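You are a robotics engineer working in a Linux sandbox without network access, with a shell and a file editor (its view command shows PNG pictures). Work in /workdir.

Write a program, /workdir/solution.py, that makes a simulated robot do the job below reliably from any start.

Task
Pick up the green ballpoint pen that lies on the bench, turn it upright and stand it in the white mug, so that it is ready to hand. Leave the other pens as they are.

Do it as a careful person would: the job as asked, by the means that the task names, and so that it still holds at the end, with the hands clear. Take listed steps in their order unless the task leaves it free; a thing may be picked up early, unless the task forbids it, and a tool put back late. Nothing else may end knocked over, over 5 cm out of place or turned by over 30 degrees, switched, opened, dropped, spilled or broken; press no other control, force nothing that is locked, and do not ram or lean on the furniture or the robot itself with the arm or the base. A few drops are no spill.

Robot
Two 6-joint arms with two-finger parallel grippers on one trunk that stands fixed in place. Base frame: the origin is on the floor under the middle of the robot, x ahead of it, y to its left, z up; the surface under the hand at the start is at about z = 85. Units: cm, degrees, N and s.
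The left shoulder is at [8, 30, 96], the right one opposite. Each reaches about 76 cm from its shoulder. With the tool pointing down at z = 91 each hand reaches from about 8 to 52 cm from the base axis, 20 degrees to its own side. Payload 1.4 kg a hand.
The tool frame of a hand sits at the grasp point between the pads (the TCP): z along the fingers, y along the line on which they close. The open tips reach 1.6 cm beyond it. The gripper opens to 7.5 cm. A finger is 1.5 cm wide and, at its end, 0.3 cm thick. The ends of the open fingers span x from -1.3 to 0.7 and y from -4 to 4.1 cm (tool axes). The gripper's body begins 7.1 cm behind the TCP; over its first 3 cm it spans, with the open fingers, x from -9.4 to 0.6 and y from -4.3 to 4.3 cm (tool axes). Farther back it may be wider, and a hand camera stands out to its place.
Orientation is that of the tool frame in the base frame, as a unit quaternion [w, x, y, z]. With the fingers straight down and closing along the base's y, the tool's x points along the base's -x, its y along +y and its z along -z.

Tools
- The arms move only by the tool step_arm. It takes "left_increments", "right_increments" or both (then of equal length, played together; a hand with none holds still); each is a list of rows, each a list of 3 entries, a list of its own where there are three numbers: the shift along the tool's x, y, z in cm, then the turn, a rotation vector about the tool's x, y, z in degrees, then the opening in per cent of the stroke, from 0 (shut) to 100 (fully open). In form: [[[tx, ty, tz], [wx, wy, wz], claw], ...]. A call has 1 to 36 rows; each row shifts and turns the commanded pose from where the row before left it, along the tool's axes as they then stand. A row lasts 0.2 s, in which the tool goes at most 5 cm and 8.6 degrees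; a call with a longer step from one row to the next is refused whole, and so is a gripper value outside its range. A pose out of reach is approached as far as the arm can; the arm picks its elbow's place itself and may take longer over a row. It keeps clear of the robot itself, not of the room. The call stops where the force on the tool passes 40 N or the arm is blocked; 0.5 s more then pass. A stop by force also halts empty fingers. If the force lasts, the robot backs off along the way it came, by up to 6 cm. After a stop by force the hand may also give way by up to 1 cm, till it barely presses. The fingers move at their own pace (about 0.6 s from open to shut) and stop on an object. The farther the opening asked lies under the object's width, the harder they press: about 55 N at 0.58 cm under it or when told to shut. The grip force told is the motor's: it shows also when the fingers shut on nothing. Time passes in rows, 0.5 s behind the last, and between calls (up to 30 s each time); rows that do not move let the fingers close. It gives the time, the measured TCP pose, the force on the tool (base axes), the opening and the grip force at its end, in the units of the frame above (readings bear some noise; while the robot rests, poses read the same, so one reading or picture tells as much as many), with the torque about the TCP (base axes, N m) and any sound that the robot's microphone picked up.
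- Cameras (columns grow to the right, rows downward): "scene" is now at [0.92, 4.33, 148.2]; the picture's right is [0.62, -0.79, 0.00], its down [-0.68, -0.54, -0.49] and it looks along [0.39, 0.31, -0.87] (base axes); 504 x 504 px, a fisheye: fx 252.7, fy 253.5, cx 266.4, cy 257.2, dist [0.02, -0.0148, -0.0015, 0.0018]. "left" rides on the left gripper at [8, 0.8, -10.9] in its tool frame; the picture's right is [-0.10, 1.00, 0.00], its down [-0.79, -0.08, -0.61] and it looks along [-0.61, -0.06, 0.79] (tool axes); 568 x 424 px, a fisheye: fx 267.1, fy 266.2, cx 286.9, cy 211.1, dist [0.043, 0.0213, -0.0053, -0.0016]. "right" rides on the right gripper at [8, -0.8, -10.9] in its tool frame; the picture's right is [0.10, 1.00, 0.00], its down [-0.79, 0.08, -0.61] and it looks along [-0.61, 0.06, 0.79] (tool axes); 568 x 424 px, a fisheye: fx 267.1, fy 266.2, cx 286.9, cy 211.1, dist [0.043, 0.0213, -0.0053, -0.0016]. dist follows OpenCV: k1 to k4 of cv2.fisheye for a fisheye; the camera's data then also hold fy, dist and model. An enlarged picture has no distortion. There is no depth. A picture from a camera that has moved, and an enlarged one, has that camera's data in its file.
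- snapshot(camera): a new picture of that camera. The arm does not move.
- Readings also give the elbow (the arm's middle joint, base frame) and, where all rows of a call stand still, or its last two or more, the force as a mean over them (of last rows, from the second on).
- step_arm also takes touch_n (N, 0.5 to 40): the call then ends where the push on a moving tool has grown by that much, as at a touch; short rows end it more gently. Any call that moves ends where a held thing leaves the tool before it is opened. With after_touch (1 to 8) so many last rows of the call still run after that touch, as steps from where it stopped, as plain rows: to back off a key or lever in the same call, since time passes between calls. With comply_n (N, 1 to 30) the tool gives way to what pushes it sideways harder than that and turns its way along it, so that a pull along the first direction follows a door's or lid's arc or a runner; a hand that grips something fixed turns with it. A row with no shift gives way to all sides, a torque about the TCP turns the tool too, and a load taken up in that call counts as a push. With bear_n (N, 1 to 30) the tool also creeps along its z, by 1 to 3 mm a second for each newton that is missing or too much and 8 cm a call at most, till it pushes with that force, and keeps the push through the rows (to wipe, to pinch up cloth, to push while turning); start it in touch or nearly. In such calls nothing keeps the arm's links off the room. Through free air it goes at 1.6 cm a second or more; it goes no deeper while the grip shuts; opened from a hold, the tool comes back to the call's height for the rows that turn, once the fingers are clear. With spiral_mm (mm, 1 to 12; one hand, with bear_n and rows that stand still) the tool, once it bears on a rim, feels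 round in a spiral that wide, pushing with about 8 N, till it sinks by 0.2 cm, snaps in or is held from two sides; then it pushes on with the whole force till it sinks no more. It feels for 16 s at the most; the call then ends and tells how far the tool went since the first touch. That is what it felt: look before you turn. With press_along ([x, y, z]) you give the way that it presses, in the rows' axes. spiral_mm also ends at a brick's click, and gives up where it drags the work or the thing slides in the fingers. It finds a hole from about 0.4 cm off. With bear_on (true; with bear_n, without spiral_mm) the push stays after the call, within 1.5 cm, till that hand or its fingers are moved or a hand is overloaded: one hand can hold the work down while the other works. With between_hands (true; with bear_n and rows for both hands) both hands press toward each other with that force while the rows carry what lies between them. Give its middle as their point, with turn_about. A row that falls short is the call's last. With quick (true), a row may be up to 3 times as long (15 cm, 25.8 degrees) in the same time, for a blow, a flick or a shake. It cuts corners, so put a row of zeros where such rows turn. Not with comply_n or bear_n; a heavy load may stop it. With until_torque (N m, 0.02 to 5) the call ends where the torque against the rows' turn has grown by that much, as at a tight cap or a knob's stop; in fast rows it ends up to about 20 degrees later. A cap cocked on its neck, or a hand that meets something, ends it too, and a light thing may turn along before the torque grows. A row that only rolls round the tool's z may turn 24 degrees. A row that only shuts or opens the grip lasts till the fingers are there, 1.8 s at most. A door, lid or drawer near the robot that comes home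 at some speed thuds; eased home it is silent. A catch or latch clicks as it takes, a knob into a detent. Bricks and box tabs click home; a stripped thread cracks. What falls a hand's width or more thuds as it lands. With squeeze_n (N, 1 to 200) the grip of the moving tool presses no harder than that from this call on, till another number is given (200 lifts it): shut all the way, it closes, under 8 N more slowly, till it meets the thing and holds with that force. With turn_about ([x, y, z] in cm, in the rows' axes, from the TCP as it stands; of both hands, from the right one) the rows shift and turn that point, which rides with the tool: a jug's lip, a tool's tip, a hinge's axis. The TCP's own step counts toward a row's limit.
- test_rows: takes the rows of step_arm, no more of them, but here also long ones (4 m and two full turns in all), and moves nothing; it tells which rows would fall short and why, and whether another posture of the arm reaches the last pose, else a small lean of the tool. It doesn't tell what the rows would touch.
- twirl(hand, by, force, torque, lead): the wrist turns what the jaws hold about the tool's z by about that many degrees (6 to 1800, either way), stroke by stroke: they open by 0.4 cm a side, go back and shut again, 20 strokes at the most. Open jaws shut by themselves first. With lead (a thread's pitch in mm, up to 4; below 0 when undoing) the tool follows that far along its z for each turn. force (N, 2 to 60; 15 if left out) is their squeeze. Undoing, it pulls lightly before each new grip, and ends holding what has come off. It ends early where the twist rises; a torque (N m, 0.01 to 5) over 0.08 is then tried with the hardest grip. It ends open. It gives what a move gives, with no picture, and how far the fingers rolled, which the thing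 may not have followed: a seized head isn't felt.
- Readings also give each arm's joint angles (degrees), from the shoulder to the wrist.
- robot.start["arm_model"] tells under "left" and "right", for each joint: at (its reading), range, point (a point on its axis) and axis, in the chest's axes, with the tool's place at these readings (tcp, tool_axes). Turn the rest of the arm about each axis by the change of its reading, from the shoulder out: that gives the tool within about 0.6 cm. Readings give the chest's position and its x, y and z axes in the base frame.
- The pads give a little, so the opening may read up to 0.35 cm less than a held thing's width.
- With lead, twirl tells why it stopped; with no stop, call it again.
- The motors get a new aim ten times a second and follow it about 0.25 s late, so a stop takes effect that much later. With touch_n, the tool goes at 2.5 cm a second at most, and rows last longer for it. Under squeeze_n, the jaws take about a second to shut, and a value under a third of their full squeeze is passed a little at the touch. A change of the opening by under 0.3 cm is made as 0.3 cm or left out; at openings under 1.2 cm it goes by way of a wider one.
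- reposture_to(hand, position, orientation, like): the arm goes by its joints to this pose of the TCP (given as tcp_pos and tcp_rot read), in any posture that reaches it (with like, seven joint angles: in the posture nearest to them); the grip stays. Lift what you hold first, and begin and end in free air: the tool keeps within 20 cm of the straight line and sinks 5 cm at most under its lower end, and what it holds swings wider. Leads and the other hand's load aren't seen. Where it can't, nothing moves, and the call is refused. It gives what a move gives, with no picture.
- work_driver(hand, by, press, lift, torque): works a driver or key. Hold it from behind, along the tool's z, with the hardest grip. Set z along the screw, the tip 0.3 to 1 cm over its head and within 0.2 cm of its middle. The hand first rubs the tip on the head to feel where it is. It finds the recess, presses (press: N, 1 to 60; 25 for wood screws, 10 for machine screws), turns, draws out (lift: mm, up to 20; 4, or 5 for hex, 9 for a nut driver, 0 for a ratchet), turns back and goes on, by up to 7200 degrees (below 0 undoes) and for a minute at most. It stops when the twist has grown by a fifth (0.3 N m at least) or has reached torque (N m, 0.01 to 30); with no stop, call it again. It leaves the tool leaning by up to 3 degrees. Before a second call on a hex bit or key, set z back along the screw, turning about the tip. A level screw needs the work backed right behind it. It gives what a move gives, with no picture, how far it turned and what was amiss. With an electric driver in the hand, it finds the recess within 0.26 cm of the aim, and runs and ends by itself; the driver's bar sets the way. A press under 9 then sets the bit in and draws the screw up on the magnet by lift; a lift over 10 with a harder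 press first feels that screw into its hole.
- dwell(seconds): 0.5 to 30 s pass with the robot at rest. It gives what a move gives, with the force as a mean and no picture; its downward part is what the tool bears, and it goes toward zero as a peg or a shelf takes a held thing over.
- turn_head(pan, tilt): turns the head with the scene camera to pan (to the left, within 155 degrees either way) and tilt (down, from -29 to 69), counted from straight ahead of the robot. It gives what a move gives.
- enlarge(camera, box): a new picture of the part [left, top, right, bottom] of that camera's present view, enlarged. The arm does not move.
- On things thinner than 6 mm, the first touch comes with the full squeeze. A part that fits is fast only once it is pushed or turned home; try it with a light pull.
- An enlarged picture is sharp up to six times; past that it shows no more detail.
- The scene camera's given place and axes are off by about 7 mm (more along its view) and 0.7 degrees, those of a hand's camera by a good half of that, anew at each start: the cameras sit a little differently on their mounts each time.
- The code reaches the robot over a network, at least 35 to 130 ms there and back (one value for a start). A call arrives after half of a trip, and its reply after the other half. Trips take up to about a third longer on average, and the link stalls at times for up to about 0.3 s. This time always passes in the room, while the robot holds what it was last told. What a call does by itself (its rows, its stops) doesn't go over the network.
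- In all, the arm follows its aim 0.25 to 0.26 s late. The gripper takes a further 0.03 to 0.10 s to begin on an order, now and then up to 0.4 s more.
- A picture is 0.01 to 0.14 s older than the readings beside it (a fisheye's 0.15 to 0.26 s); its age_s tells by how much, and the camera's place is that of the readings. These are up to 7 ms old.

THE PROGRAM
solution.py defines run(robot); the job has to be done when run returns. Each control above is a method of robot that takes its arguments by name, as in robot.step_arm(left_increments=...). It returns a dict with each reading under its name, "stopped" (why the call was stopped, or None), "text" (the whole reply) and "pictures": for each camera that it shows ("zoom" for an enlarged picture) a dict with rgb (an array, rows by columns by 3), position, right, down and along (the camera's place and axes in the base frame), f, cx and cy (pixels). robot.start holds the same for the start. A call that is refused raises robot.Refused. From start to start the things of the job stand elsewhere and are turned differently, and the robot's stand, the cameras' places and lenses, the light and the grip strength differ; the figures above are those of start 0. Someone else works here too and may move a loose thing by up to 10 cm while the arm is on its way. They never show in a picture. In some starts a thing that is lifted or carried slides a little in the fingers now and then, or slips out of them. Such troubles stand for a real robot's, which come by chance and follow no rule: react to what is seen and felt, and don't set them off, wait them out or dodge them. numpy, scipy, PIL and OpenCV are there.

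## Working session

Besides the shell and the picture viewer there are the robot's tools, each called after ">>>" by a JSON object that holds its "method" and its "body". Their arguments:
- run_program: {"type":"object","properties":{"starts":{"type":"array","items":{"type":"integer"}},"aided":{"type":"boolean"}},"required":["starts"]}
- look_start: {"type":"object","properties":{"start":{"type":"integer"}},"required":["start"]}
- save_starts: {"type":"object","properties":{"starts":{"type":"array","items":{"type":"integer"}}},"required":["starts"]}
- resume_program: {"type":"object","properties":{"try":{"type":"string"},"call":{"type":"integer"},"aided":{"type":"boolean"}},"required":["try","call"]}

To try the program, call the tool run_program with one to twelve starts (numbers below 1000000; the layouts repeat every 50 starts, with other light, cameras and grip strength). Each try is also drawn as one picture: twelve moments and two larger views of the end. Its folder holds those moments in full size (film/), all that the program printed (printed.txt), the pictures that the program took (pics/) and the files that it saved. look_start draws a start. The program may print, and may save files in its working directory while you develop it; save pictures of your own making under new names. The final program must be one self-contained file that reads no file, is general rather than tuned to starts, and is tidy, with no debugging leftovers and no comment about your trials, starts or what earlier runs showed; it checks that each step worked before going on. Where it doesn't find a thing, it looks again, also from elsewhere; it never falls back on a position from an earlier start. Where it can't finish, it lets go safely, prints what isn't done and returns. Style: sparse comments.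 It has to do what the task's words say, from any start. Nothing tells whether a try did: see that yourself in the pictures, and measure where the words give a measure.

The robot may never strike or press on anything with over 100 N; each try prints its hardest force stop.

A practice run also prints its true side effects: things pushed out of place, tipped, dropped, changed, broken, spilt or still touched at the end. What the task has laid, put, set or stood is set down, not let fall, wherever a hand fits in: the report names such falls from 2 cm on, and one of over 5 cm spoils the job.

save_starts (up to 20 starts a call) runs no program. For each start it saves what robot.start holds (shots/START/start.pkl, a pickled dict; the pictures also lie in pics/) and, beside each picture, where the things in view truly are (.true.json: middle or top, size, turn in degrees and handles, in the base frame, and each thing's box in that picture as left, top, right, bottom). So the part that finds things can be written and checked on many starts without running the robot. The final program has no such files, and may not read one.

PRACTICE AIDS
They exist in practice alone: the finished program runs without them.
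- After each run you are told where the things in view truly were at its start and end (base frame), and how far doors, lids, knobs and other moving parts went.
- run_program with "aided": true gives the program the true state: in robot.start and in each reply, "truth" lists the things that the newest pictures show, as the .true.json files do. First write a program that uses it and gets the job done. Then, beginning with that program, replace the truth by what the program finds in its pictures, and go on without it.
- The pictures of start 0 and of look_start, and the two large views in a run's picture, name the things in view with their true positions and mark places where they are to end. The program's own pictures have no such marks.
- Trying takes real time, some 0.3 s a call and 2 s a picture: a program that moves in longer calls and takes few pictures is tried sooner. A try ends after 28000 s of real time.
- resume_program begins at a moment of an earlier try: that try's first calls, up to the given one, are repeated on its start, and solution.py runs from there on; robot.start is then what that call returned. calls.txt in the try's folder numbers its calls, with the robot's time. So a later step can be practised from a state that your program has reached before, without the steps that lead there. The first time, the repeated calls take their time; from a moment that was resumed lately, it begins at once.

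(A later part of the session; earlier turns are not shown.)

```bash
cd /workdir/dev && ls && cat build.sh && wc -l p*.py && cat p1_geom.py p2_vision.py
```

```text
build.sh
clean.py
debug.py
ed.py
exp1.py
exp2.py
exp3.py
exp4.py
g.py
kin.py
lib.py
mont.py
p1_geom.py
p2_vision.py
p2b_pen.py
p3_plan.py
p4_motion.py
p5_job.py
showlog.py
summ.py
t1.py
t10.py
t11.py
t12.py
t13.py
t14.py
t15.py
t16.py
t17.py
t18.py
t19.py
t2.py
t20.py
t3.py
t4.py
t5.py
t6.py
t7.py
t8.py
t9.py
truth.py
#!/bin/bash
cd /workdir/dev
cat p1_geom.py p2_vision.py p2b_pen.py p3_plan.py p4_motion.py p5_job.py > clean.py
if [ "$1" = final ]; then cp clean.py ../solution.py; else cat clean.py debug.py $2 > ../solution.py; fi
python -c "import runpy; runpy.run_path('/workdir/solution.py')" && wc -l ../solution.py
  226 p1_geom.py
  141 p2_vision.py
  193 p2b_pen.py
  198 p3_plan.py
   78 p4_motion.py
  364 p5_job.py
 1200 total
"""Stand the green pen, tip down, in the white mug.

One hand picks the pen up near its tip and passes it to the other hand, which takes it
near the button, turns it upright and lowers it onto the bottom of the mug.
Units are cm and degrees; a pose is a position and a rotation matrix in the base frame.
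"""
from collections import namedtuple

import cv2
import numpy as np
from scipy import ndimage, optimize
from scipy.spatial.transform import Rotation

UP = np.array([0.0, 0.0, 1.0])
SIDE = {"left": 1.0, "right": -1.0}
OTHER = {"left": "right", "right": "left"}

BENCH = 85.0
PEN_LENGTH, PEN_RADIUS = 13.8, 0.49
GREEN_PART = np.array([1.85, 12.5])
MUG_RADIUS, MUG_HEIGHT, MUG_FLOOR = 3.9, 9.5, 1.1

UPPER_ARM, FOREARM, WRIST_LINK, ELBOW_STRAIGHT = 26.4, 25.23, 7.38, 13.75
WRIST_IN_TOOL = np.array([-4.33, 0.0, -16.67])
JOINT_LOW = np.array([-140.0, -88.0, 20.0, -88.0, -88.0, -118.0])
JOINT_HIGH = np.array([140.0, 118.0, 175.0, 88.0, 88.0, 118.0])
STROKE = 7.5
FINGERTIP_PAD = np.array([0.15, 0.0, 1.25])
FINGER_PAD = np.array([-0.3, 0.0, 0.1])

# The axis of a pen points from its tip to its button.
Pen = namedtuple("Pen", "tip axis")
# A mug's handle may point in any of the listed directions.
Mug = namedtuple("Mug", "centre handles score")


class Setback(Exception):
    """A step did not work; the job is taken up again from a new look."""


# ---------------------------------------------------------------- geometry

def dot(a, b):
    return np.sum(a * b, axis=-1)


def col(a):
    return np.asarray(a)[..., None]


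def norm(a):
    return np.linalg.norm(a, axis=-1)


def unit(a):
    return a / col(norm(a) + 1e-12)


def angle_between(a, b):
    return np.degrees(np.arccos(np.clip(dot(unit(a), unit(b)), -1, 1)))


def heading(v):
    return np.degrees(np.arctan2(v[..., 1], v[..., 0]))


def level(azimuth):
    a = np.radians(azimuth)
    return np.stack([np.cos(a), np.sin(a), 0 * a], -1)


def turn(axis, degrees):
    vectors = unit(np.asarray(axis, float)) * col(np.radians(degrees))
    return Rotation.from_rotvec(vectors.reshape(-1, 3)).as_matrix().reshape(vectors.shape + (3,))


def turn_size(A, B):
    return np.degrees(np.arccos(np.clip((np.sum(A * B, axis=(-1, -2)) - 1) / 2, -1, 1)))


def align(a, b):
    return turn(np.cross(a, b) + 1e-9, angle_between(a, b))


def aim(azimuth, tilt, roll=0.0):
    """Fingers tilted out from straight down towards an azimuth, hand camera underneath."""
    return turn(UP, azimuth) @ turn([0, 1, 0], 180.0 - np.asarray(tilt)) @ turn(UP, roll)


def combinations(*values):
    return [g.ravel().astype(float) for g in np.meshgrid(*values, indexing="ij")]


def nearest_to_lines(eyes, points, guess):
    """The point on the lines of sight through the points; the guess decides what they leave open."""
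    across = [np.eye(3) - np.outer(d, d) for d in unit(np.reshape(points, (-1, 3)) - np.reshape(eyes, (-1, 3)))]
    across, points = across + [0.02 * np.eye(3)], [*points, guess]
    return np.linalg.solve(sum(across), sum(A @ p for A, p in zip(across, points)))


def pen_point(pen, from_tip):
    return pen.tip + col(from_tip) * pen.axis


def place_on_pen(pen, points):
    return dot(points - pen.tip, pen.axis)


def distance_to_pen(pen, points):
    return norm(points - pen_point(pen, np.clip(place_on_pen(pen, points), 0, PEN_LENGTH)))


def pen_ends(pen):
    return pen_point(pen, np.array([0.0, PEN_LENGTH]))


def pen_to_base(pen, p, R):
    return Pen(p + R @ pen.tip, R @ pen.axis)


def pen_to_tool(pen, p, R):
    return Pen(R.T @ (pen.tip - p), R.T @ pen.axis)


# ---------------------------------------------------------------- arm model

def arm_root(hand):
    return np.array([6.0, 30.0 * SIDE[hand], 96.0])


def joints_for(hand, p, R):
    wrist = p + R @ WRIST_IN_TOOL - arm_root(hand)
    yaw = heading(wrist)
    out, side = level(yaw), level(yaw + 90)
    x, z = R[..., 0], R[..., 2]
    pitch = np.arctan2(dot(z, out), z[..., 2]) % (2 * np.pi)
    link = col(np.sin(pitch)) * out + col(np.cos(pitch)) * UP
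    joint = wrist - WRIST_LINK * link
    r, h = dot(joint, out) - 2.0, joint[..., 2]
    cosine = (r * r + h * h - UPPER_ARM ** 2 - FOREARM ** 2) / (2 * UPPER_ARM * FOREARM)
    bend = np.arccos(np.clip(cosine, -1, 1))
    lift = np.arctan2(r, h) - np.arctan2(FOREARM * np.sin(bend), UPPER_ARM + FOREARM * np.cos(bend))
    elbow = bend + np.radians(ELBOW_STRAIGHT)
    hinge = np.cross(side, link)
    swing = np.arcsin(np.clip(dot(z, side), -1, 1))
    roll = np.arctan2(dot(x, np.cross(z, hinge)), dot(x, hinge))
    return np.degrees(np.stack([np.radians(yaw), lift, elbow, pitch - lift - elbow, swing, roll], -1))


def arm_links(hand, q):
    """Shoulder, elbow, pitch joint, wrist, the wrist's hinge axis and the tool's pose."""
    out, side = level(q[..., 0]), level(q[..., 0] + 90)
    a = np.radians(q)

    def sloped(angle):
        return col(np.sin(angle)) * out + col(np.cos(angle)) * UP

    shoulder = arm_root(hand) + 2.0 * out
    elbow = shoulder + UPPER_ARM * sloped(a[..., 1])
    joint = elbow + FOREARM * sloped(a[..., 1] + a[..., 2] - np.radians(ELBOW_STRAIGHT))
    link = sloped(a[..., 1] + a[..., 2] + a[..., 3])
    wrist = joint + WRIST_LINK * link
    hinge = np.cross(side, link)
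    z = col(np.cos(a[..., 4])) * link + col(np.sin(a[..., 4])) * side
    x = col(np.cos(a[..., 5])) * hinge + col(np.sin(a[..., 5])) * np.cross(z, hinge)
    R = np.stack([x, np.cross(z, x), z], -1)
    return shoulder, elbow, joint, wrist, hinge, wrist - R @ WRIST_IN_TOOL, R


def pose_for(hand, q):
    return arm_links(hand, q)[-2:]


def joint_margin(q):
    return np.minimum(q - JOINT_LOW, JOINT_HIGH - q).min(-1)


def camera_in_tool(hand):
    return np.array([8.0, 0.8 * SIDE[hand], -10.9])


FINGERTIP_BALLS = 4


def arm_balls(hand, q, opening, held=None):
    """Centres and radii of balls that cover the fingers, the hand, the arm and a held pen."""
    finger = [(0.2, 0.15, 1.1, 0.5), (-0.4, 0.3, -0.3, 1.0), (-0.6, 0.7, -2.2, 1.3), (-2.8, 0.6, -2.4, 1.2)]
    finger += [(x, 1.4, -4.9, 1.6) for x in (-0.8, -3.2, -5.6, -8.0)]
    balls = [(x, s * (opening / 2 + y), z, r) for x, y, z, r in finger for s in (1, -1)]
    balls += [(x, y, -7.0, 1.7) for x in (-0.8, -4.3, -7.9) for y in (-2.8, 0.0, 2.8)]
    balls += [(-4.3, 0, z, 3.2) for z in (-10.5, -13.5)] + [(-8.3, 0, -9.0, 2.0)]
    balls += [(x, 0.1 * x * SIDE[hand], -11.7, r) for x, r in ((0, 0.9), (2.5, 0.9), (5, 0.9), (8.7, 1.8))]
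    if held is not None:
        balls += [(*pen_point(held, s), 0.7) for s in np.linspace(0.3, PEN_LENGTH - 0.3, 8)]
    balls = np.array(balls)
    shoulder, elbow, joint, wrist, hinge, p, R = arm_links(hand, q)
    arm = [wrist, wrist - 5.5 * hinge] + [joint + t * (elbow - joint) for t in np.linspace(0, 1, 6)]
    arm += [(shoulder + 2 * elbow) / 3]
    centres = p[..., None, :] + balls[:, :3] @ np.swapaxes(R, -1, -2)
    radii = np.r_[balls[:, 3], 3.6, np.full(len(arm) - 1, 4.4)]
    return np.concatenate([centres, np.stack(arm, -2)], -2), radii


def ball_gaps(centres, radii, others, other_radii):
    squares = (dot(centres, centres)[..., :, None] + dot(others, others)[..., None, :]
               - 2 * centres @ np.swapaxes(others, -1, -2))
    return (np.sqrt(np.maximum(squares, 0)) - other_radii).min(-1) - radii


def mug_gaps(centres, radii, mug):
    d = centres - mug.centre
    over = np.maximum(d[..., 2] - MUG_HEIGHT, 0)
    body = np.hypot(np.maximum(norm(d[..., :2]) - MUG_RADIUS, 0), over)
    outwards = (d @ mug.handles.T).max(-1)
    along = np.clip(outwards, MUG_RADIUS, 7.2)
    beside = np.sqrt(np.maximum(dot(d[..., :2], d[..., :2]) - 2 * along * outwards + along ** 2, 0)) - 0.7
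    handle = np.hypot(np.maximum(beside, 0), np.maximum(d[..., 2] - MUG_HEIGHT + 0.7, 0))
    return np.minimum(body, handle) - radii


def sight_gap(eye, targets, centres, radii):
    """How far the balls stay from the lines of sight from an eye to the targets."""
    lines = (targets - eye[..., None, :])[..., :, None, :]
    offsets = (centres - eye[..., None, :])[..., None, :, :]
    t = np.clip(dot(offsets, lines) / dot(lines, lines), 0, 1)
    return (norm(offsets - col(t) * lines) - radii).min((-1, -2))


# ---------------------------------------------------------------- cameras

def camera_axes(picture):
    return np.array([picture["right"], picture["down"], picture["along"]], float)


def project(picture, points):
    x, y, z = np.moveaxis((points - np.asarray(picture["position"])) @ camera_axes(picture).T, -1, 0)
    if picture.get("model") == "fisheye":
        r = np.hypot(x, y) + 1e-12
        t = np.arctan2(r, z)
        scale = t * (1 + sum(k * t ** (2 * i + 2) for i, k in enumerate(picture["dist"]))) / r
    else:
        scale = 1 / np.maximum(z, 1e-3)
    fy = picture.get("fy", picture["f"])
    return np.stack([picture["cx"] + picture["f"] * scale * x, picture["cy"] + fy * scale * y], -1)


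def rays(picture, pixels):
    """Directions through the pixels of an enlarged picture."""
    x = (pixels[..., 0] - picture["cx"]) / picture["f"]
    y = (pixels[..., 1] - picture["cy"]) / picture.get("fy", picture["f"])
    return unit(np.stack([x, y, np.ones_like(x)], -1) @ camera_axes(picture))


def at_height(picture, pixels, z):
    d, eye = rays(picture, pixels), np.asarray(picture["position"])
    return eye + d * col((z - eye[2]) / np.minimum(d[..., 2], -1e-3))


def sample(image, pixels, outside="nearest"):
    return ndimage.map_coordinates(image, [pixels[..., 1], pixels[..., 0]], order=1, mode=outside)


def log_grey(picture):
    return np.log(cv2.GaussianBlur(picture["rgb"].mean(-1), (0, 0), 0.7) + 8.0)


def open_view(picture, centres, radii):
    """1 at the pixels that none of the balls covers, else 0."""
    mask = np.ones(picture["rgb"].shape[:2], np.uint8)
    depths = (centres - picture["position"]) @ picture["along"]
    for pixel, radius, depth in zip(project(picture, centres), radii, depths):
        if depth > 10:
            cv2.circle(mask, (int(pixel[0]), int(pixel[1])), int(picture["f"] * (radius + 0.5) / depth), 0, -1)
    return mask


def visible(picture, pixels):
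    return ndimage.map_coordinates(picture["open"], [pixels[..., 1], pixels[..., 0]], order=0) > 0


# ---------------------------------------------------------------- finding the mug

def mug_scores(picture, centres, least_seen=0.65):
    """How well a mug's bright rim and the outline of its body fit at each centre (1 at best)."""
    grey = log_grey(picture)
    dark = np.median(grey) - 0.5

    def read(way, radius, height):
        pixels = project(picture, centres + radius * way + height * UP)
        return sample(grey, pixels), visible(picture, pixels)

    def share(marks):
        values, seen = np.moveaxis(np.array(marks), 1, 0)
        return (values * seen).sum(0) / np.maximum(seen.sum(0), least_seen * len(marks))

    ring, before = [], None
    for way in level(np.arange(0, 360, 10)):
        (inner, _), (rim, seen), (outer, _) = (read(way, MUG_RADIUS + d, MUG_HEIGHT) for d in (-0.7, -0.2, 0.3))
        outside = np.tanh((rim - outer) / 0.06)
        edges = 0.55 * np.tanh((rim - inner) / 0.12) + 0.45 * np.maximum(outside, -0.5 * outside)
        even = 1.0 if before is None else np.exp(-((rim - before) / 0.2) ** 2)
        ring.append((np.maximum(edges, 0) * even * (inner > rim - 1.2), seen))
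        before = rim

    front = heading(np.asarray(picture["position"]) - centres)
    pairs = [(front + a, (MUG_RADIUS, 0.6), (MUG_RADIUS + 0.1, -0.2)) for a in range(-63, 64, 14)]
    pairs += [(front + a, (MUG_RADIUS - 0.25, z), (MUG_RADIUS + 0.25, z)) for a in (-90, 90) for z in (1, 2.5, 4, 5.5, 7, 8.5)]
    body = []
    for azimuth, on, off in pairs:
        (wall, seen), (beside, _) = read(level(azimuth), *on), read(level(azimuth), *off)
        body.append((np.tanh(np.abs(wall - beside) / 0.1) * (wall > dark), seen))
    return 0.65 * share(ring) + 0.35 * share(body)


def best_mugs(picture, middle, reach, step, count=1, least_seen=0.65):
    x, y = combinations(*(m + np.arange(-r, r + step / 2, step) for m, r in zip(middle[:2], np.broadcast_to(reach, 2))))
    centres = np.stack([x, y, np.full(len(x), BENCH)], -1)
    scores, found = mug_scores(picture, centres, least_seen), []
    for _ in range(count):
        i = np.argmax(scores)
        found.append((centres[i], scores[i]))
        scores = np.where(norm(centres - centres[i]) > MUG_RADIUS, scores, 0)
    return found


def aimed_by_mug(picture, mug):
    """The picture with its camera's aim set right, so that the mug shows where it is known to be."""
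    sight = mug.centre + MUG_HEIGHT * UP - picture["position"]
    for reach, step, rolls in ((0.15, 0.002, (-6, -3, 0, 3, 6)), (0.004, 0.0005, (-2, -1, 0, 1, 2))):
        across, down = combinations(*[picture["f"] * np.arange(-reach, reach, step)] * 2)
        options = []
        for roll in rolls:
            rolled = dict(picture, **dict(zip(("right", "down", "along"), camera_axes(picture) @ turn(sight, roll))))
            scores = mug_scores(dict(rolled, cx=picture["cx"] + across, cy=picture["cy"] + down), mug.centre)
            i = np.argmax(scores)
            options.append((scores[i], dict(rolled, cx=picture["cx"] + across[i], cy=picture["cy"] + down[i])))
        score, picture = max(options, key=lambda option: option[0])
    return picture if score > 0.5 else None


HANDLE_LINE = np.array([(4.5, 8.1), (5.3, 8.3), (6.3, 7.8), (6.95, 6.6), (7.05, 5.4), (6.6, 4.0), (5.7, 2.6), (4.6, 1.8)])


def find_handles(picture, centre):
    """The level directions in which the outline of a handle fits well or can't be seen."""
    grey, eye = log_grey(picture), np.asarray(picture["position"])
    line = ndimage.zoom(HANDLE_LINE, (4, 1), order=1)
    slope = unit(np.gradient(line, axis=0))
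    out = level(np.arange(0, 360, 3))[:, None]
    points = centre + line[:, :1] * out + line[:, 1:] * UP
    tangent, side = slope[:, :1] * out + slope[:, 1:] * UP, np.cross(UP, out)
    view = unit(points - eye)
    across = unit(np.cross(view, tangent))
    half = np.hypot(0.65 * dot(across, side), 0.4 * dot(across, np.cross(side, tangent)))
    towards_eye = points[..., None, :] - col(np.arange(0.3, 12, 0.3)) * view[..., None, :] - centre
    behind = ((norm(towards_eye[..., :2]) < MUG_RADIUS + 0.3) & (towards_eye[..., 2] < MUG_HEIGHT + 0.2)).any(-1)
    seen = ~behind & visible(picture, project(picture, points))
    edges = 0.0
    for sign in (1, -1):
        steps = [np.abs(sample(grey, project(picture, points + sign * col(half + d + 0.12) * across))
                        - sample(grey, project(picture, points + sign * col(half + d - 0.12) * across)))
                 for d in (-0.1, 0.0, 0.1)]
        edges = edges + 0.5 * np.tanh(np.max(steps, 0) / 0.08)
    white = np.median(sample(grey, project(picture, centre + MUG_HEIGHT * UP + (MUG_RADIUS - 0.2) * out)))
    bright = np.exp(2 * np.minimum(sample(grey, project(picture, points)) - white + 0.15, 0))
    scores = (edges * bright * seen).sum(-1) / (seen.sum(-1) + 2)
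    return out[(scores >= 0.9 * scores.max()) | (2 * seen.sum(-1) < (~behind).sum(-1)), 0]
```

```bash
cd /workdir/dev && cat p2b_pen.py p3_plan.py
```

```text
# ---------------------------------------------------------------- finding the pen

def greenness(picture):
    rgb = cv2.GaussianBlur(picture["rgb"].astype(np.float32), (0, 0), 0.8) + 1.0
    grey = rgb.mean(-1)
    cast = np.median((rgb / col(grey))[grey >= np.median(grey)], axis=0)
    red, green, blue = np.moveaxis(rgb / np.clip(cast, 0.85, 1.15), -1, 0)
    return (green - np.maximum(red, blue)) / (green + 8)


def green_patches(picture, least):
    """The pixels of the larger green patches, largest first."""
    green = greenness(picture) > least
    labels, _ = ndimage.label(ndimage.binary_dilation(green, iterations=3))
    sizes = np.bincount(labels[green], minlength=1)
    return [np.argwhere(green & (labels == i))[:, ::-1].astype(float) for i in np.argsort(-sizes)[:12] if sizes[i] >= 4]


class Sheet:
    """A picture laid out in cm on the plane through a guessed pen: s from its tip, u across."""

    def __init__(self, picture, guess):
        self.picture, self.guess, self.eye = picture, guess, np.asarray(picture["position"])
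        self.side = unit(np.cross(guess.axis, self.eye - guess.tip))
        self.greenness = greenness(picture)
        self.green = np.clip(self.greenness / 0.12 - 0.25, 0, 1)
        self.pixel = norm(pen_point(guess, PEN_LENGTH / 2) - self.eye) / picture["f"]

    def read(self, image, s, u):
        return sample(image, project(self.picture, pen_point(self.guess, s) + col(u) * self.side), "constant")

    def places(self, points):
        normal, d = np.cross(self.side, self.guess.axis), points - self.eye
        hit = self.eye + d * col((self.guess.tip - self.eye) @ normal / (d @ normal)) - self.guess.tip
        return hit @ self.guess.axis, hit @ self.side

    def dots_first(self):
        """Whether the half by the guessed tip is the dotted one, as it should be."""
        values = self.read(self.picture["rgb"].min(-1).astype(float), np.linspace(*GREEN_PART, 101), col(np.linspace(-0.3, 0.3, 7)))
        ripple = np.abs(values - ndimage.gaussian_filter1d(values, 3, axis=1)).mean(0)
        return ripple[10:42].mean() > ripple[59:91].mean()

    def snap_edge(self, s, line, outwards, span, by_colour):
        """The straight line near this one along which the green ends or the colour changes most."""
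        offsets, share = np.arange(-0.5, 0.501, 0.01), (s - s[0]) / np.ptp(s)
        u = np.polyval(line, s) + col(offsets)
        if by_colour:
            colours = np.stack([self.read(self.picture["rgb"][..., c].astype(float), s, u) for c in range(3)], -1)
            slope = ndimage.gaussian_filter1d(colours, 2.2, axis=0, order=1)
            steep = norm(slope) + 3 * np.maximum(outwards * slope @ [1, -2, 1], 0)
            steep = steep / (steep.max(0) + 2.0)
        else:
            steep = np.maximum(-outwards * ndimage.gaussian_filter1d(self.read(self.green, s, u), 4, axis=0, order=1), 0)
        first, last = combinations(*[np.linspace(-span, span, 31)] * 2)
        moves = col(first) + share * col(last - first)
        scores = sample(steep, np.stack(np.broadcast_arrays(np.arange(len(s)), 100 * moves + 50), -1)).sum(-1)
        return line + np.polyfit(s, moves[np.argmax(scores)], 1)

    def bands(self, reach, slant):
        """Green bands of a pen's width, each as its two ends and its two edge lines."""
        s, u = np.arange(-reach, PEN_LENGTH + reach, 0.2), np.arange(-reach - 5, reach + 5, 0.1)
        cover = self.read(self.green, col(s), u)
        inside, flank = (ndimage.uniform_filter1d(cover, n, axis=1) for n in (7, 3))
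        ridge = np.maximum(inside - np.maximum(np.roll(flank, 9, 1), np.roll(flank, -9, 1)), 0)
        slope, offset = combinations(np.arange(-slant, slant, 0.015), np.arange(-reach, reach, 0.1))
        lines = np.stack([slope, offset - slope * GREEN_PART.mean()], -1)
        ridges = sample(ridge, np.stack(np.broadcast_arrays((lines[:, :1] * s + lines[:, 1:] - u[0]) / 0.1, np.arange(len(s))), -1))
        scores = ridges.sum(-1)
        for _ in range(2):
            best = np.argmax(scores)
            clear = s[ridges[best] > 0.45]
            if len(clear) < 12 or scores[best] <= 0:
                return
            edges = []
            for outwards in (-1, 1):
                edge = self.snap_edge(clear, lines[best] + [0, outwards * PEN_RADIUS], outwards, 0.3, False)
                edges.append(self.snap_edge(clear, edge, outwards, 0.1, True))
            fine = np.arange(s[0], s[-1], 0.03)
            on = self.read(self.green, fine, np.polyval(np.mean(edges, 0), fine) + col(np.linspace(-0.25, 0.25, 7))).mean(0) > 0.25
            runs = [fine[run] for run, in ndimage.find_objects(ndimage.label(on)[0]) if run.stop - run.start > 12]
            for i, first in enumerate(runs):
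                for last in runs[i:]:
                    if np.mean((clear >= first[0]) & (clear <= last[-1])) > 0.6:
                        yield np.array([first[0], last[-1]]), np.array(edges)
            scores[np.abs((lines - lines[best]) @ [clear.mean(), 1]) < 1.2] = 0

    def ends_sharply(self, ends, edges):
        """For each end of a band, whether it neither fades into a shadow nor leaves the picture."""
        def along(image, s):
            return self.read(image, s, np.polyval(edges.mean(0), s) + col(np.linspace(-0.25, 0.25, 5))).max(0)

        inwards = np.array([0.4, -0.4])
        full = np.median(along(self.greenness, np.linspace(*ends, 40)))
        return (along(self.greenness, ends + inwards) > 0.6 * full) & (along(np.ones_like(self.green), ends - inwards) > 0)

    def fit(self, ends, edges, slack, swing, sure_end):
        """The misfit and the pen that shows as this band; fingers may hide the end that isn't sure."""
        sure = self.ends_sharply(ends, edges) & (np.arange(2) == sure_end)
        middle = pen_point(self.guess, GREEN_PART.mean())
        end_blur = (0.08 + self.pixel) / np.sin(np.radians(angle_between(self.guess.axis, self.eye - middle)))

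        def model(v):
            axis = unit(self.guess.axis + v[3:6])
            return Pen(middle + v[:3] - GREEN_PART.mean() * axis, axis)

        def misfits(v):
            pen = model(v)
            centres = pen_point(pen, GREEN_PART)
            side = unit(np.cross(pen.axis, self.eye - pen.tip))
            unseen = (self.places(centres + PEN_RADIUS * np.cross(side, pen.axis))[0] - ends) * [-1, 1] / end_blur
            unseen = np.where(sure | (unseen < 0), unseen, np.sqrt(2 * np.log1p(unseen ** 2 / 2)))
            s, u = self.places(centres + (1 + v[6]) * PEN_RADIUS * np.array([[-side], [side]]))
            off = u - edges[:, :1] * s - edges[:, 1:]
            blur = 0.02 + 0.6 * self.pixel + 0.03 * np.abs(s.mean(0) - ends)
            return np.r_[unseen, off.mean(0) / blur, (off[1] - off[0]) / blur, v[:3] / slack, v[3:6] / swing, v[6] / 0.03]

        fit = optimize.least_squares(misfits, np.zeros(7), x_scale=[1, 1, 1, 0.1, 0.1, 0.1, 0.05], max_nfev=60)
        return 2 * fit.cost, model(fit.x)


def locate_pen(picture, guess, slack, swing, sure_end=0):
    """The pen near a guess that may be off by about slack (cm) and swing (of its unit axis)."""
    sheet = Sheet(picture, guess)
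    bands = sheet.bands(1.0 + 2.5 * min(np.max(slack), 2.5), min(0.1 + 2.5 * np.max(swing), 0.8))
    fits = [sheet.fit(ends, edges, slack, swing, sure_end) for ends, edges in bands]
    misfit, pen = min(fits, key=lambda entry: entry[0], default=(np.inf, None))
    return pen if misfit < 35 else None


def lying_pens(picture):
    """The green patches that have the shape of a pen on the bench."""
    for patch in green_patches(picture, 0.15):
        points = at_height(picture, patch, BENCH + 1.7 * PEN_RADIUS)
        across, axis = np.linalg.eigh(np.cov(points.T))[1].T[1:]
        along = points @ axis
        if 0.7 < np.ptp(along) / np.ptp(GREEN_PART) < 1.35 and np.std(points @ across) < 0.6:
            middle = points.mean(0) + ((along.min() + along.max()) / 2 - along.mean()) * axis - 0.5 * PEN_RADIUS * UP
            pen = Pen(middle - GREEN_PART.mean() * axis, axis)
            yield pen if Sheet(picture, pen).dots_first() else Pen(middle + GREEN_PART.mean() * axis, -axis)


def green_in_mug(picture, mug):
    """The area of green, in square cm, that shows within the mug's rim."""
    pixels = np.argwhere(greenness(picture) > 0.13)[:, ::-1]
    rim = mug.centre + MUG_HEIGHT * UP
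    inside = norm(at_height(picture, pixels, rim[2]) - rim) < MUG_RADIUS - 0.2
    return inside.sum() * ((rim - picture["position"]) @ picture["along"] / picture["f"]) ** 2


def find_clutter(picture, points):
    """Those of the points on the bench that show something dark, or no bench at all."""
    pixels = project(picture, points)
    grey, seen = sample(log_grey(picture), pixels), visible(picture, pixels)
    return points[seen & (grey < np.percentile(grey, 70) - 0.85)]


class Eyes:
    def __init__(self, robot, arms):
        self.robot, self.arms = robot, arms
        self.mounts = {}
        self.scene_error = np.zeros(3)

    def turn_head(self, pan):
        self.arms.note(self.robot.turn_head(pan=pan, tilt=48))
        self.mounts.pop("scene", None)

    def view(self, camera):
        """The lens and the present place of a camera."""
        p, R = self.arms.pose(camera) if camera in SIDE else (np.zeros(3), np.eye(3))
        if camera not in self.mounts:
            picture = self.robot.snapshot(camera=camera)["pictures"][camera]
            self.mounts[camera] = picture, R.T @ (picture["position"] - p), camera_axes(picture) @ R
        picture, place, axes = self.mounts[camera]
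        right, down, along = axes @ R.T
        return self.corrected(camera, dict(picture, position=p + R @ place, right=right, down=down, along=along))

    def corrected(self, camera, picture):
        return dict(picture, position=picture["position"] - self.scene_error * (camera == "scene"))

    def look(self, camera, points, margin):
        """An enlarged picture of the points and so many cm around them."""
        view = self.view(camera)
        around = margin * np.vstack([camera_axes(view)[:2], -camera_axes(view)[:2]])
        size = np.array(view["rgb"].shape[1::-1])
        pixels = np.clip(project(view, (points[:, None] + around).reshape(-1, 3)), 0, size)
        half = np.clip(np.ptp(pixels, axis=0).max() / 2, 42, size.min() / 2)
        middle = np.clip((pixels.min(0) + pixels.max(0)) / 2, half, size - half)
        box = [int(v) for v in (*(middle - half), *(middle + half))]
        picture = self.corrected(camera, self.robot.enlarge(camera=camera, box=box)["pictures"]["zoom"])
        picture["open"] = np.minimum(*(open_view(picture, *self.arms.balls(hand)) for hand in SIDE))
        return picture


# ---------------------------------------------------------------- planning

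class Room:
    """What the arms have to keep away from."""

    def __init__(self, mug, pen):
        self.mug = mug
        self.clutter = np.zeros((0, 3))
        ends = pen_ends(pen)[:, 0]
        self.work_x = ends.min()
        self.far_x = ends.max()

    def shift(self, by):
        self.mug = self.mug._replace(centre=self.mug.centre + by)
        self.clutter = self.clutter + by
        self.work_x, self.far_x = self.work_x + by[0], self.far_x + by[0]

    def bench_points(self):
        x, y = combinations(np.arange(self.work_x - 20, self.far_x + 10, 0.5), np.arange(-40, 40, 0.5))
        return np.stack([x, y, np.full(len(x), BENCH + PEN_RADIUS)], -1)

    def gaps(self, centres, radii):
        """Room around each ball; whatever stands behind the pen's place counts as a wall."""
        wall = self.far_x - centres[..., 0] - radii
        wall = np.maximum(wall, 9.0 - norm((centres - self.mug.centre)[..., :2]))
        gaps = np.minimum(mug_gaps(centres, radii, self.mug), wall)
        return np.minimum(gaps, centres[..., 2] - radii - BENCH)


def best_of(score):
    i = int(np.argmax(score))
    return i if np.isfinite(score[i]) else None


PICK_OPENING = 3.4
TIP_HALF = np.arange(2.8, 6.3, 0.7)
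BUTTON_HALF = np.arange(8.2, 11.1, 0.7)


def above_grasp(p, R):
    return p + 5.0 * UP - 2.5 * R[..., 2]


def plan_pick(room, pen, hand, places):
    """A fingertip grasp on the lying pen: score, place on the pen, orientation."""
    s, tilt, skew, lean, flip = combinations(
        places, np.arange(-10, 47, 4), (-16, -8, 0, 8, 16), (-12, -6, 0, 6, 12), (0, 180))
    azimuth = heading(pen.axis) + flip + skew
    R = turn(level(azimuth), lean) @ aim(azimuth, tilt)
    p = pen_point(pen, s) - R @ FINGERTIP_PAD
    q = joints_for(hand, p, R)
    above = joints_for(hand, above_grasp(p, R), R)
    margin = np.minimum(joint_margin(q), joint_margin(above))
    gap = np.full(len(s), np.inf)
    distance = distance_to_pen(pen, room.clutter)
    beside = room.clutter[(distance > 1.3) & (distance < 6.0)]
    for joints in (q, above):
        centres, radii = arm_balls(hand, joints, PICK_OPENING)
        gap = np.minimum(gap, room.gaps(centres, radii)[:, FINGERTIP_BALLS:].min(-1))
        gap = np.minimum(gap, mug_gaps(centres, radii, room.mug).min(-1))
        if len(beside):
            gap = np.minimum(gap, 0.8 + ball_gaps(centres[:, :8], radii[:8], beside, 0.3).min(-1))
    score = (np.minimum(margin, 25) / 5 + 3 * np.minimum(gap, 2.5) - np.abs(s - places[2]) / 1.5 - np.abs(tilt - 32) / 12
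             - np.abs(skew) / 6 - np.abs(lean) / 4 - flip / 90)
    i = best_of(np.where((margin > 4) & (gap > 0.2), score, -np.inf))
    return None if i is None else (score[i], s[i], R[i])


TAKE_OPENING = 4.5
TAKE_BACK = 8.0
UPRIGHT_GRASP = (11.3, (60, 66, 72))
PASSING_GRASP = (3.5, (90, 110, 130))


def plan_handover(room, giver, held, present, grasp):
    """The giver's pose, and the taker's orientation for a grasp (place on the pen, finger angles)."""
    taker, (place, angles) = OTHER[giver], grasp
    inward = -SIDE[giver]
    azimuth, tilt, roll, y, z = combinations(
        inward * np.arange(-30, 121, 15), np.arange(20, 111, 15), np.arange(-90, 91, 30),
        (-12, -4, 4, 12), BENCH + np.array([13, 16, 20, 24, 29]))
    Rg = aim(azimuth, tilt, roll)
    pg = np.stack([np.full(len(y), room.work_x), y, z], -1) - Rg @ pen_point(held, PEN_LENGTH / 2)
    qg = joints_for(giver, pg, Rg)
    away = joints_for(giver, pg - 4.0 * Rg[..., 2], Rg)
    margin = np.minimum(joint_margin(qg), joint_margin(away))
    gap = room.gaps(*arm_balls(giver, qg, 3.0, held)).min(-1)
    keep = (margin > 10) & (gap > 2.0)
    pg, Rg, qg, z = pg[keep], Rg[keep], qg[keep], z[keep]
    base = -turn_size(Rg, present) / 60 - (z - BENCH) / 5
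    margin, gap = margin[keep], gap[keep]

    g, spin, angle = combinations(np.arange(len(pg)), np.arange(0, 360, 15), angles)
    g = g.astype(int)
    pen = pen_to_base(held, pg[g], Rg[g])
    closing = (turn(pen.axis, spin) @ col(unit(np.cross(pen.axis, UP + 1e-3))))[..., 0]
    across = np.cross(closing, pen.axis)
    fingers = col(np.sin(np.radians(angle))) * across - col(np.cos(np.radians(angle))) * pen.axis
    Rt = np.stack([np.cross(closing, fingers), closing, fingers], -1)
    pt = pen_point(pen, place) - Rt @ FINGER_PAD
    qt, back = joints_for(taker, pt, Rt), joints_for(taker, pt - TAKE_BACK * fingers, Rt)
    margin = np.minimum(margin[g], np.minimum(joint_margin(qt), joint_margin(back)))
    score = base[g] + np.minimum(margin, 30) / 5 - np.abs(angle - np.median(angles)) / 8 - np.abs(qt[:, 5]) / 60
    top = np.argsort(-np.where(margin > 10, score, -np.inf))[:min(2500, int(np.sum(margin > 10)))]
    if not len(top):
        return None

    giver_balls = arm_balls(giver, qg[g[top]], 3.0)
    taker_balls = arm_balls(taker, qt[top], TAKE_OPENING)
    apart = ball_gaps(*taker_balls, *giver_balls).min(-1)
    gap = np.minimum(gap[g[top]], room.gaps(*taker_balls).min(-1))
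    gap = np.minimum(gap, room.gaps(*arm_balls(taker, back[top], TAKE_OPENING)).min(-1))
    eye = pt[top] - 4.0 * fingers[top] + Rt[top] @ camera_in_tool(taker)
    targets = pen.tip[top, None] + col(np.linspace(1.5, 12.5, 6)) * pen.axis[top, None]
    sight = sight_gap(eye, targets, giver_balls[0][:, FINGERTIP_BALLS:], giver_balls[1][FINGERTIP_BALLS:])
    score = score[top] + 2 * np.minimum(apart, 3.5) + np.minimum(gap, 4) + 2 * np.minimum(sight, 1.0)
    i = best_of(np.where((apart > 1.2) & (gap > 2.0), score, -np.inf))
    return None if i is None else (pg[g[top[i]]], Rg[g[top[i]]], Rt[top[i]])


HOVER = 5.0
# An outstretched hand hangs lower than its readings tell.
SAG = np.array([0.0, 0.0, -0.7])


def tip_place(mug, axis, height):
    """A little to the side to which the pen leans, so that it comes to rest steeply against the rim."""
    return mug.centre + height * UP + 0.25 * unit(axis * [1, 1, 0])


def plan_upright(room, hand, held, eye):
    """The hand's orientation that holds the pen upright over the mug and in it."""
    azimuth, lean = combinations(np.arange(-180, 180, 6), (-9, -4, 6, 11, 16))
    slope = angle_between(held.axis, -UP)
    R = aim(azimuth, slope + lean) @ align(held.axis, aim(0.0, slope).T @ UP)
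    p = tip_place(room.mug, R @ held.axis, MUG_FLOOR) - R @ held.tip
    inside = joints_for(hand, p, R)
    over = joints_for(hand, p + (MUG_HEIGHT - MUG_FLOOR + HOVER) * UP - SAG, R)
    margin = np.minimum(joint_margin(inside), joint_margin(over))
    centres, radii = arm_balls(hand, inside, 2.0)
    gap = room.gaps(centres, radii)[:, FINGERTIP_BALLS:].min(-1)
    rim = room.mug.centre + MUG_HEIGHT * UP + MUG_RADIUS * level(np.arange(0, 360, 45))
    sight = sight_gap(eye, rim, *arm_balls(hand, over, 1.0))
    score = np.minimum(margin, 30) / 5 + np.minimum(gap, 1.0) + np.minimum(sight, 3.0) - lean / 4 - np.abs(over[:, 4]) / 30
    i = best_of(np.where((margin > 5) & (gap > -0.5), score, -np.inf))
    return None if i is None else R[i]


def plan_lay(room, hand, held):
    """A pose in which the held pen lies level on a free part of the bench."""
    azimuth, back, y = combinations(np.arange(-180, 180, 10), (0, 3, 6), np.arange(-30, 31, 4))
    R = aim(azimuth, np.degrees(np.arctan(-held.axis[2] / held.axis[0])))
    p = np.stack([room.work_x - back, y, np.full(len(y), BENCH + 1.0)], -1) - R @ pen_point(held, PEN_LENGTH / 2)
    q = joints_for(hand, p, R)
    margin = np.minimum(joint_margin(q), joint_margin(joints_for(hand, p + 6 * UP, R)))
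    centres, radii = arm_balls(hand, q, PICK_OPENING, held)
    gap = room.gaps(centres + 6 * UP, radii).min(-1)
    gap = np.minimum(gap, mug_gaps(centres, radii, room.mug).min(-1))
    if len(room.clutter):
        lying = p[:, None] + pen_point(held, np.linspace(0, PEN_LENGTH, 5)) @ np.swapaxes(R, -1, -2)
        gap = np.minimum(gap, ball_gaps(lying, 2.0, room.clutter[::3], 0.5).min(-1))
    score = np.minimum(margin, 25) / 5 + np.minimum(gap, 5.0) - np.abs(y) / 10 - angle_between(R @ held.axis, level(0)) / 40
    i = best_of(np.where((margin > 5) & (gap > 0.5), score, -np.inf))
    return None if i is None else (p[i], R[i])


def joint_line(a, b):
    return a + np.linspace(0, 1, 2 + int(np.abs(b - a).max() / 3))[:, None] * (b - a)


def plan_route(room, hand, start, goal, opening, held, other_balls):
    """Joint angles along the shortest of several ways round the mug and the other arm."""
    def variants(p, R):
        shifted = [p + up * UP - back * R[:, 2] for up in (0, 4, 8, 14) for back in (0, 6)]
        q = joints_for(hand, np.array(shifted), np.array([R] * len(shifted)))
        return [q[0]] + [v for v in q[1:] if joint_margin(v) > 2]

    def room_left(q):
        centres, radii = arm_balls(hand, q, opening, held)
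        return np.minimum(room.gaps(centres, radii), ball_gaps(centres, radii, *other_balls)), centres

    starts, goals = variants(*start), variants(*goal)
    wanted = np.minimum(4.5, np.minimum(room_left(starts[0])[0], room_left(goals[0])[0]))
    routes = []
    for a in starts:
        for b in goals:
            q = np.vstack([joint_line(starts[0], a), joint_line(a, b), joint_line(b, goals[0])])
            gaps, centres = room_left(q)
            cost = norm(np.diff(centres, axis=0)).mean(-1).sum() + 40 * max(0.0, (wanted - gaps).max())
            if held is not None:
                middle = pen_to_base(held, *pose_for(hand, q))
                x = pen_point(middle, PEN_LENGTH / 2)[:, 0]
                cost += 5 * max(0.0, min(x[0], x[-1], room.work_x - 4) - x.min())
            routes.append((cost, (np.minimum(wanted, 0.7) - gaps).max(), q))
    passable = [r for r in routes if r[1] < 0.3]
    return min(passable, key=lambda r: r[0])[2] if passable else None
```

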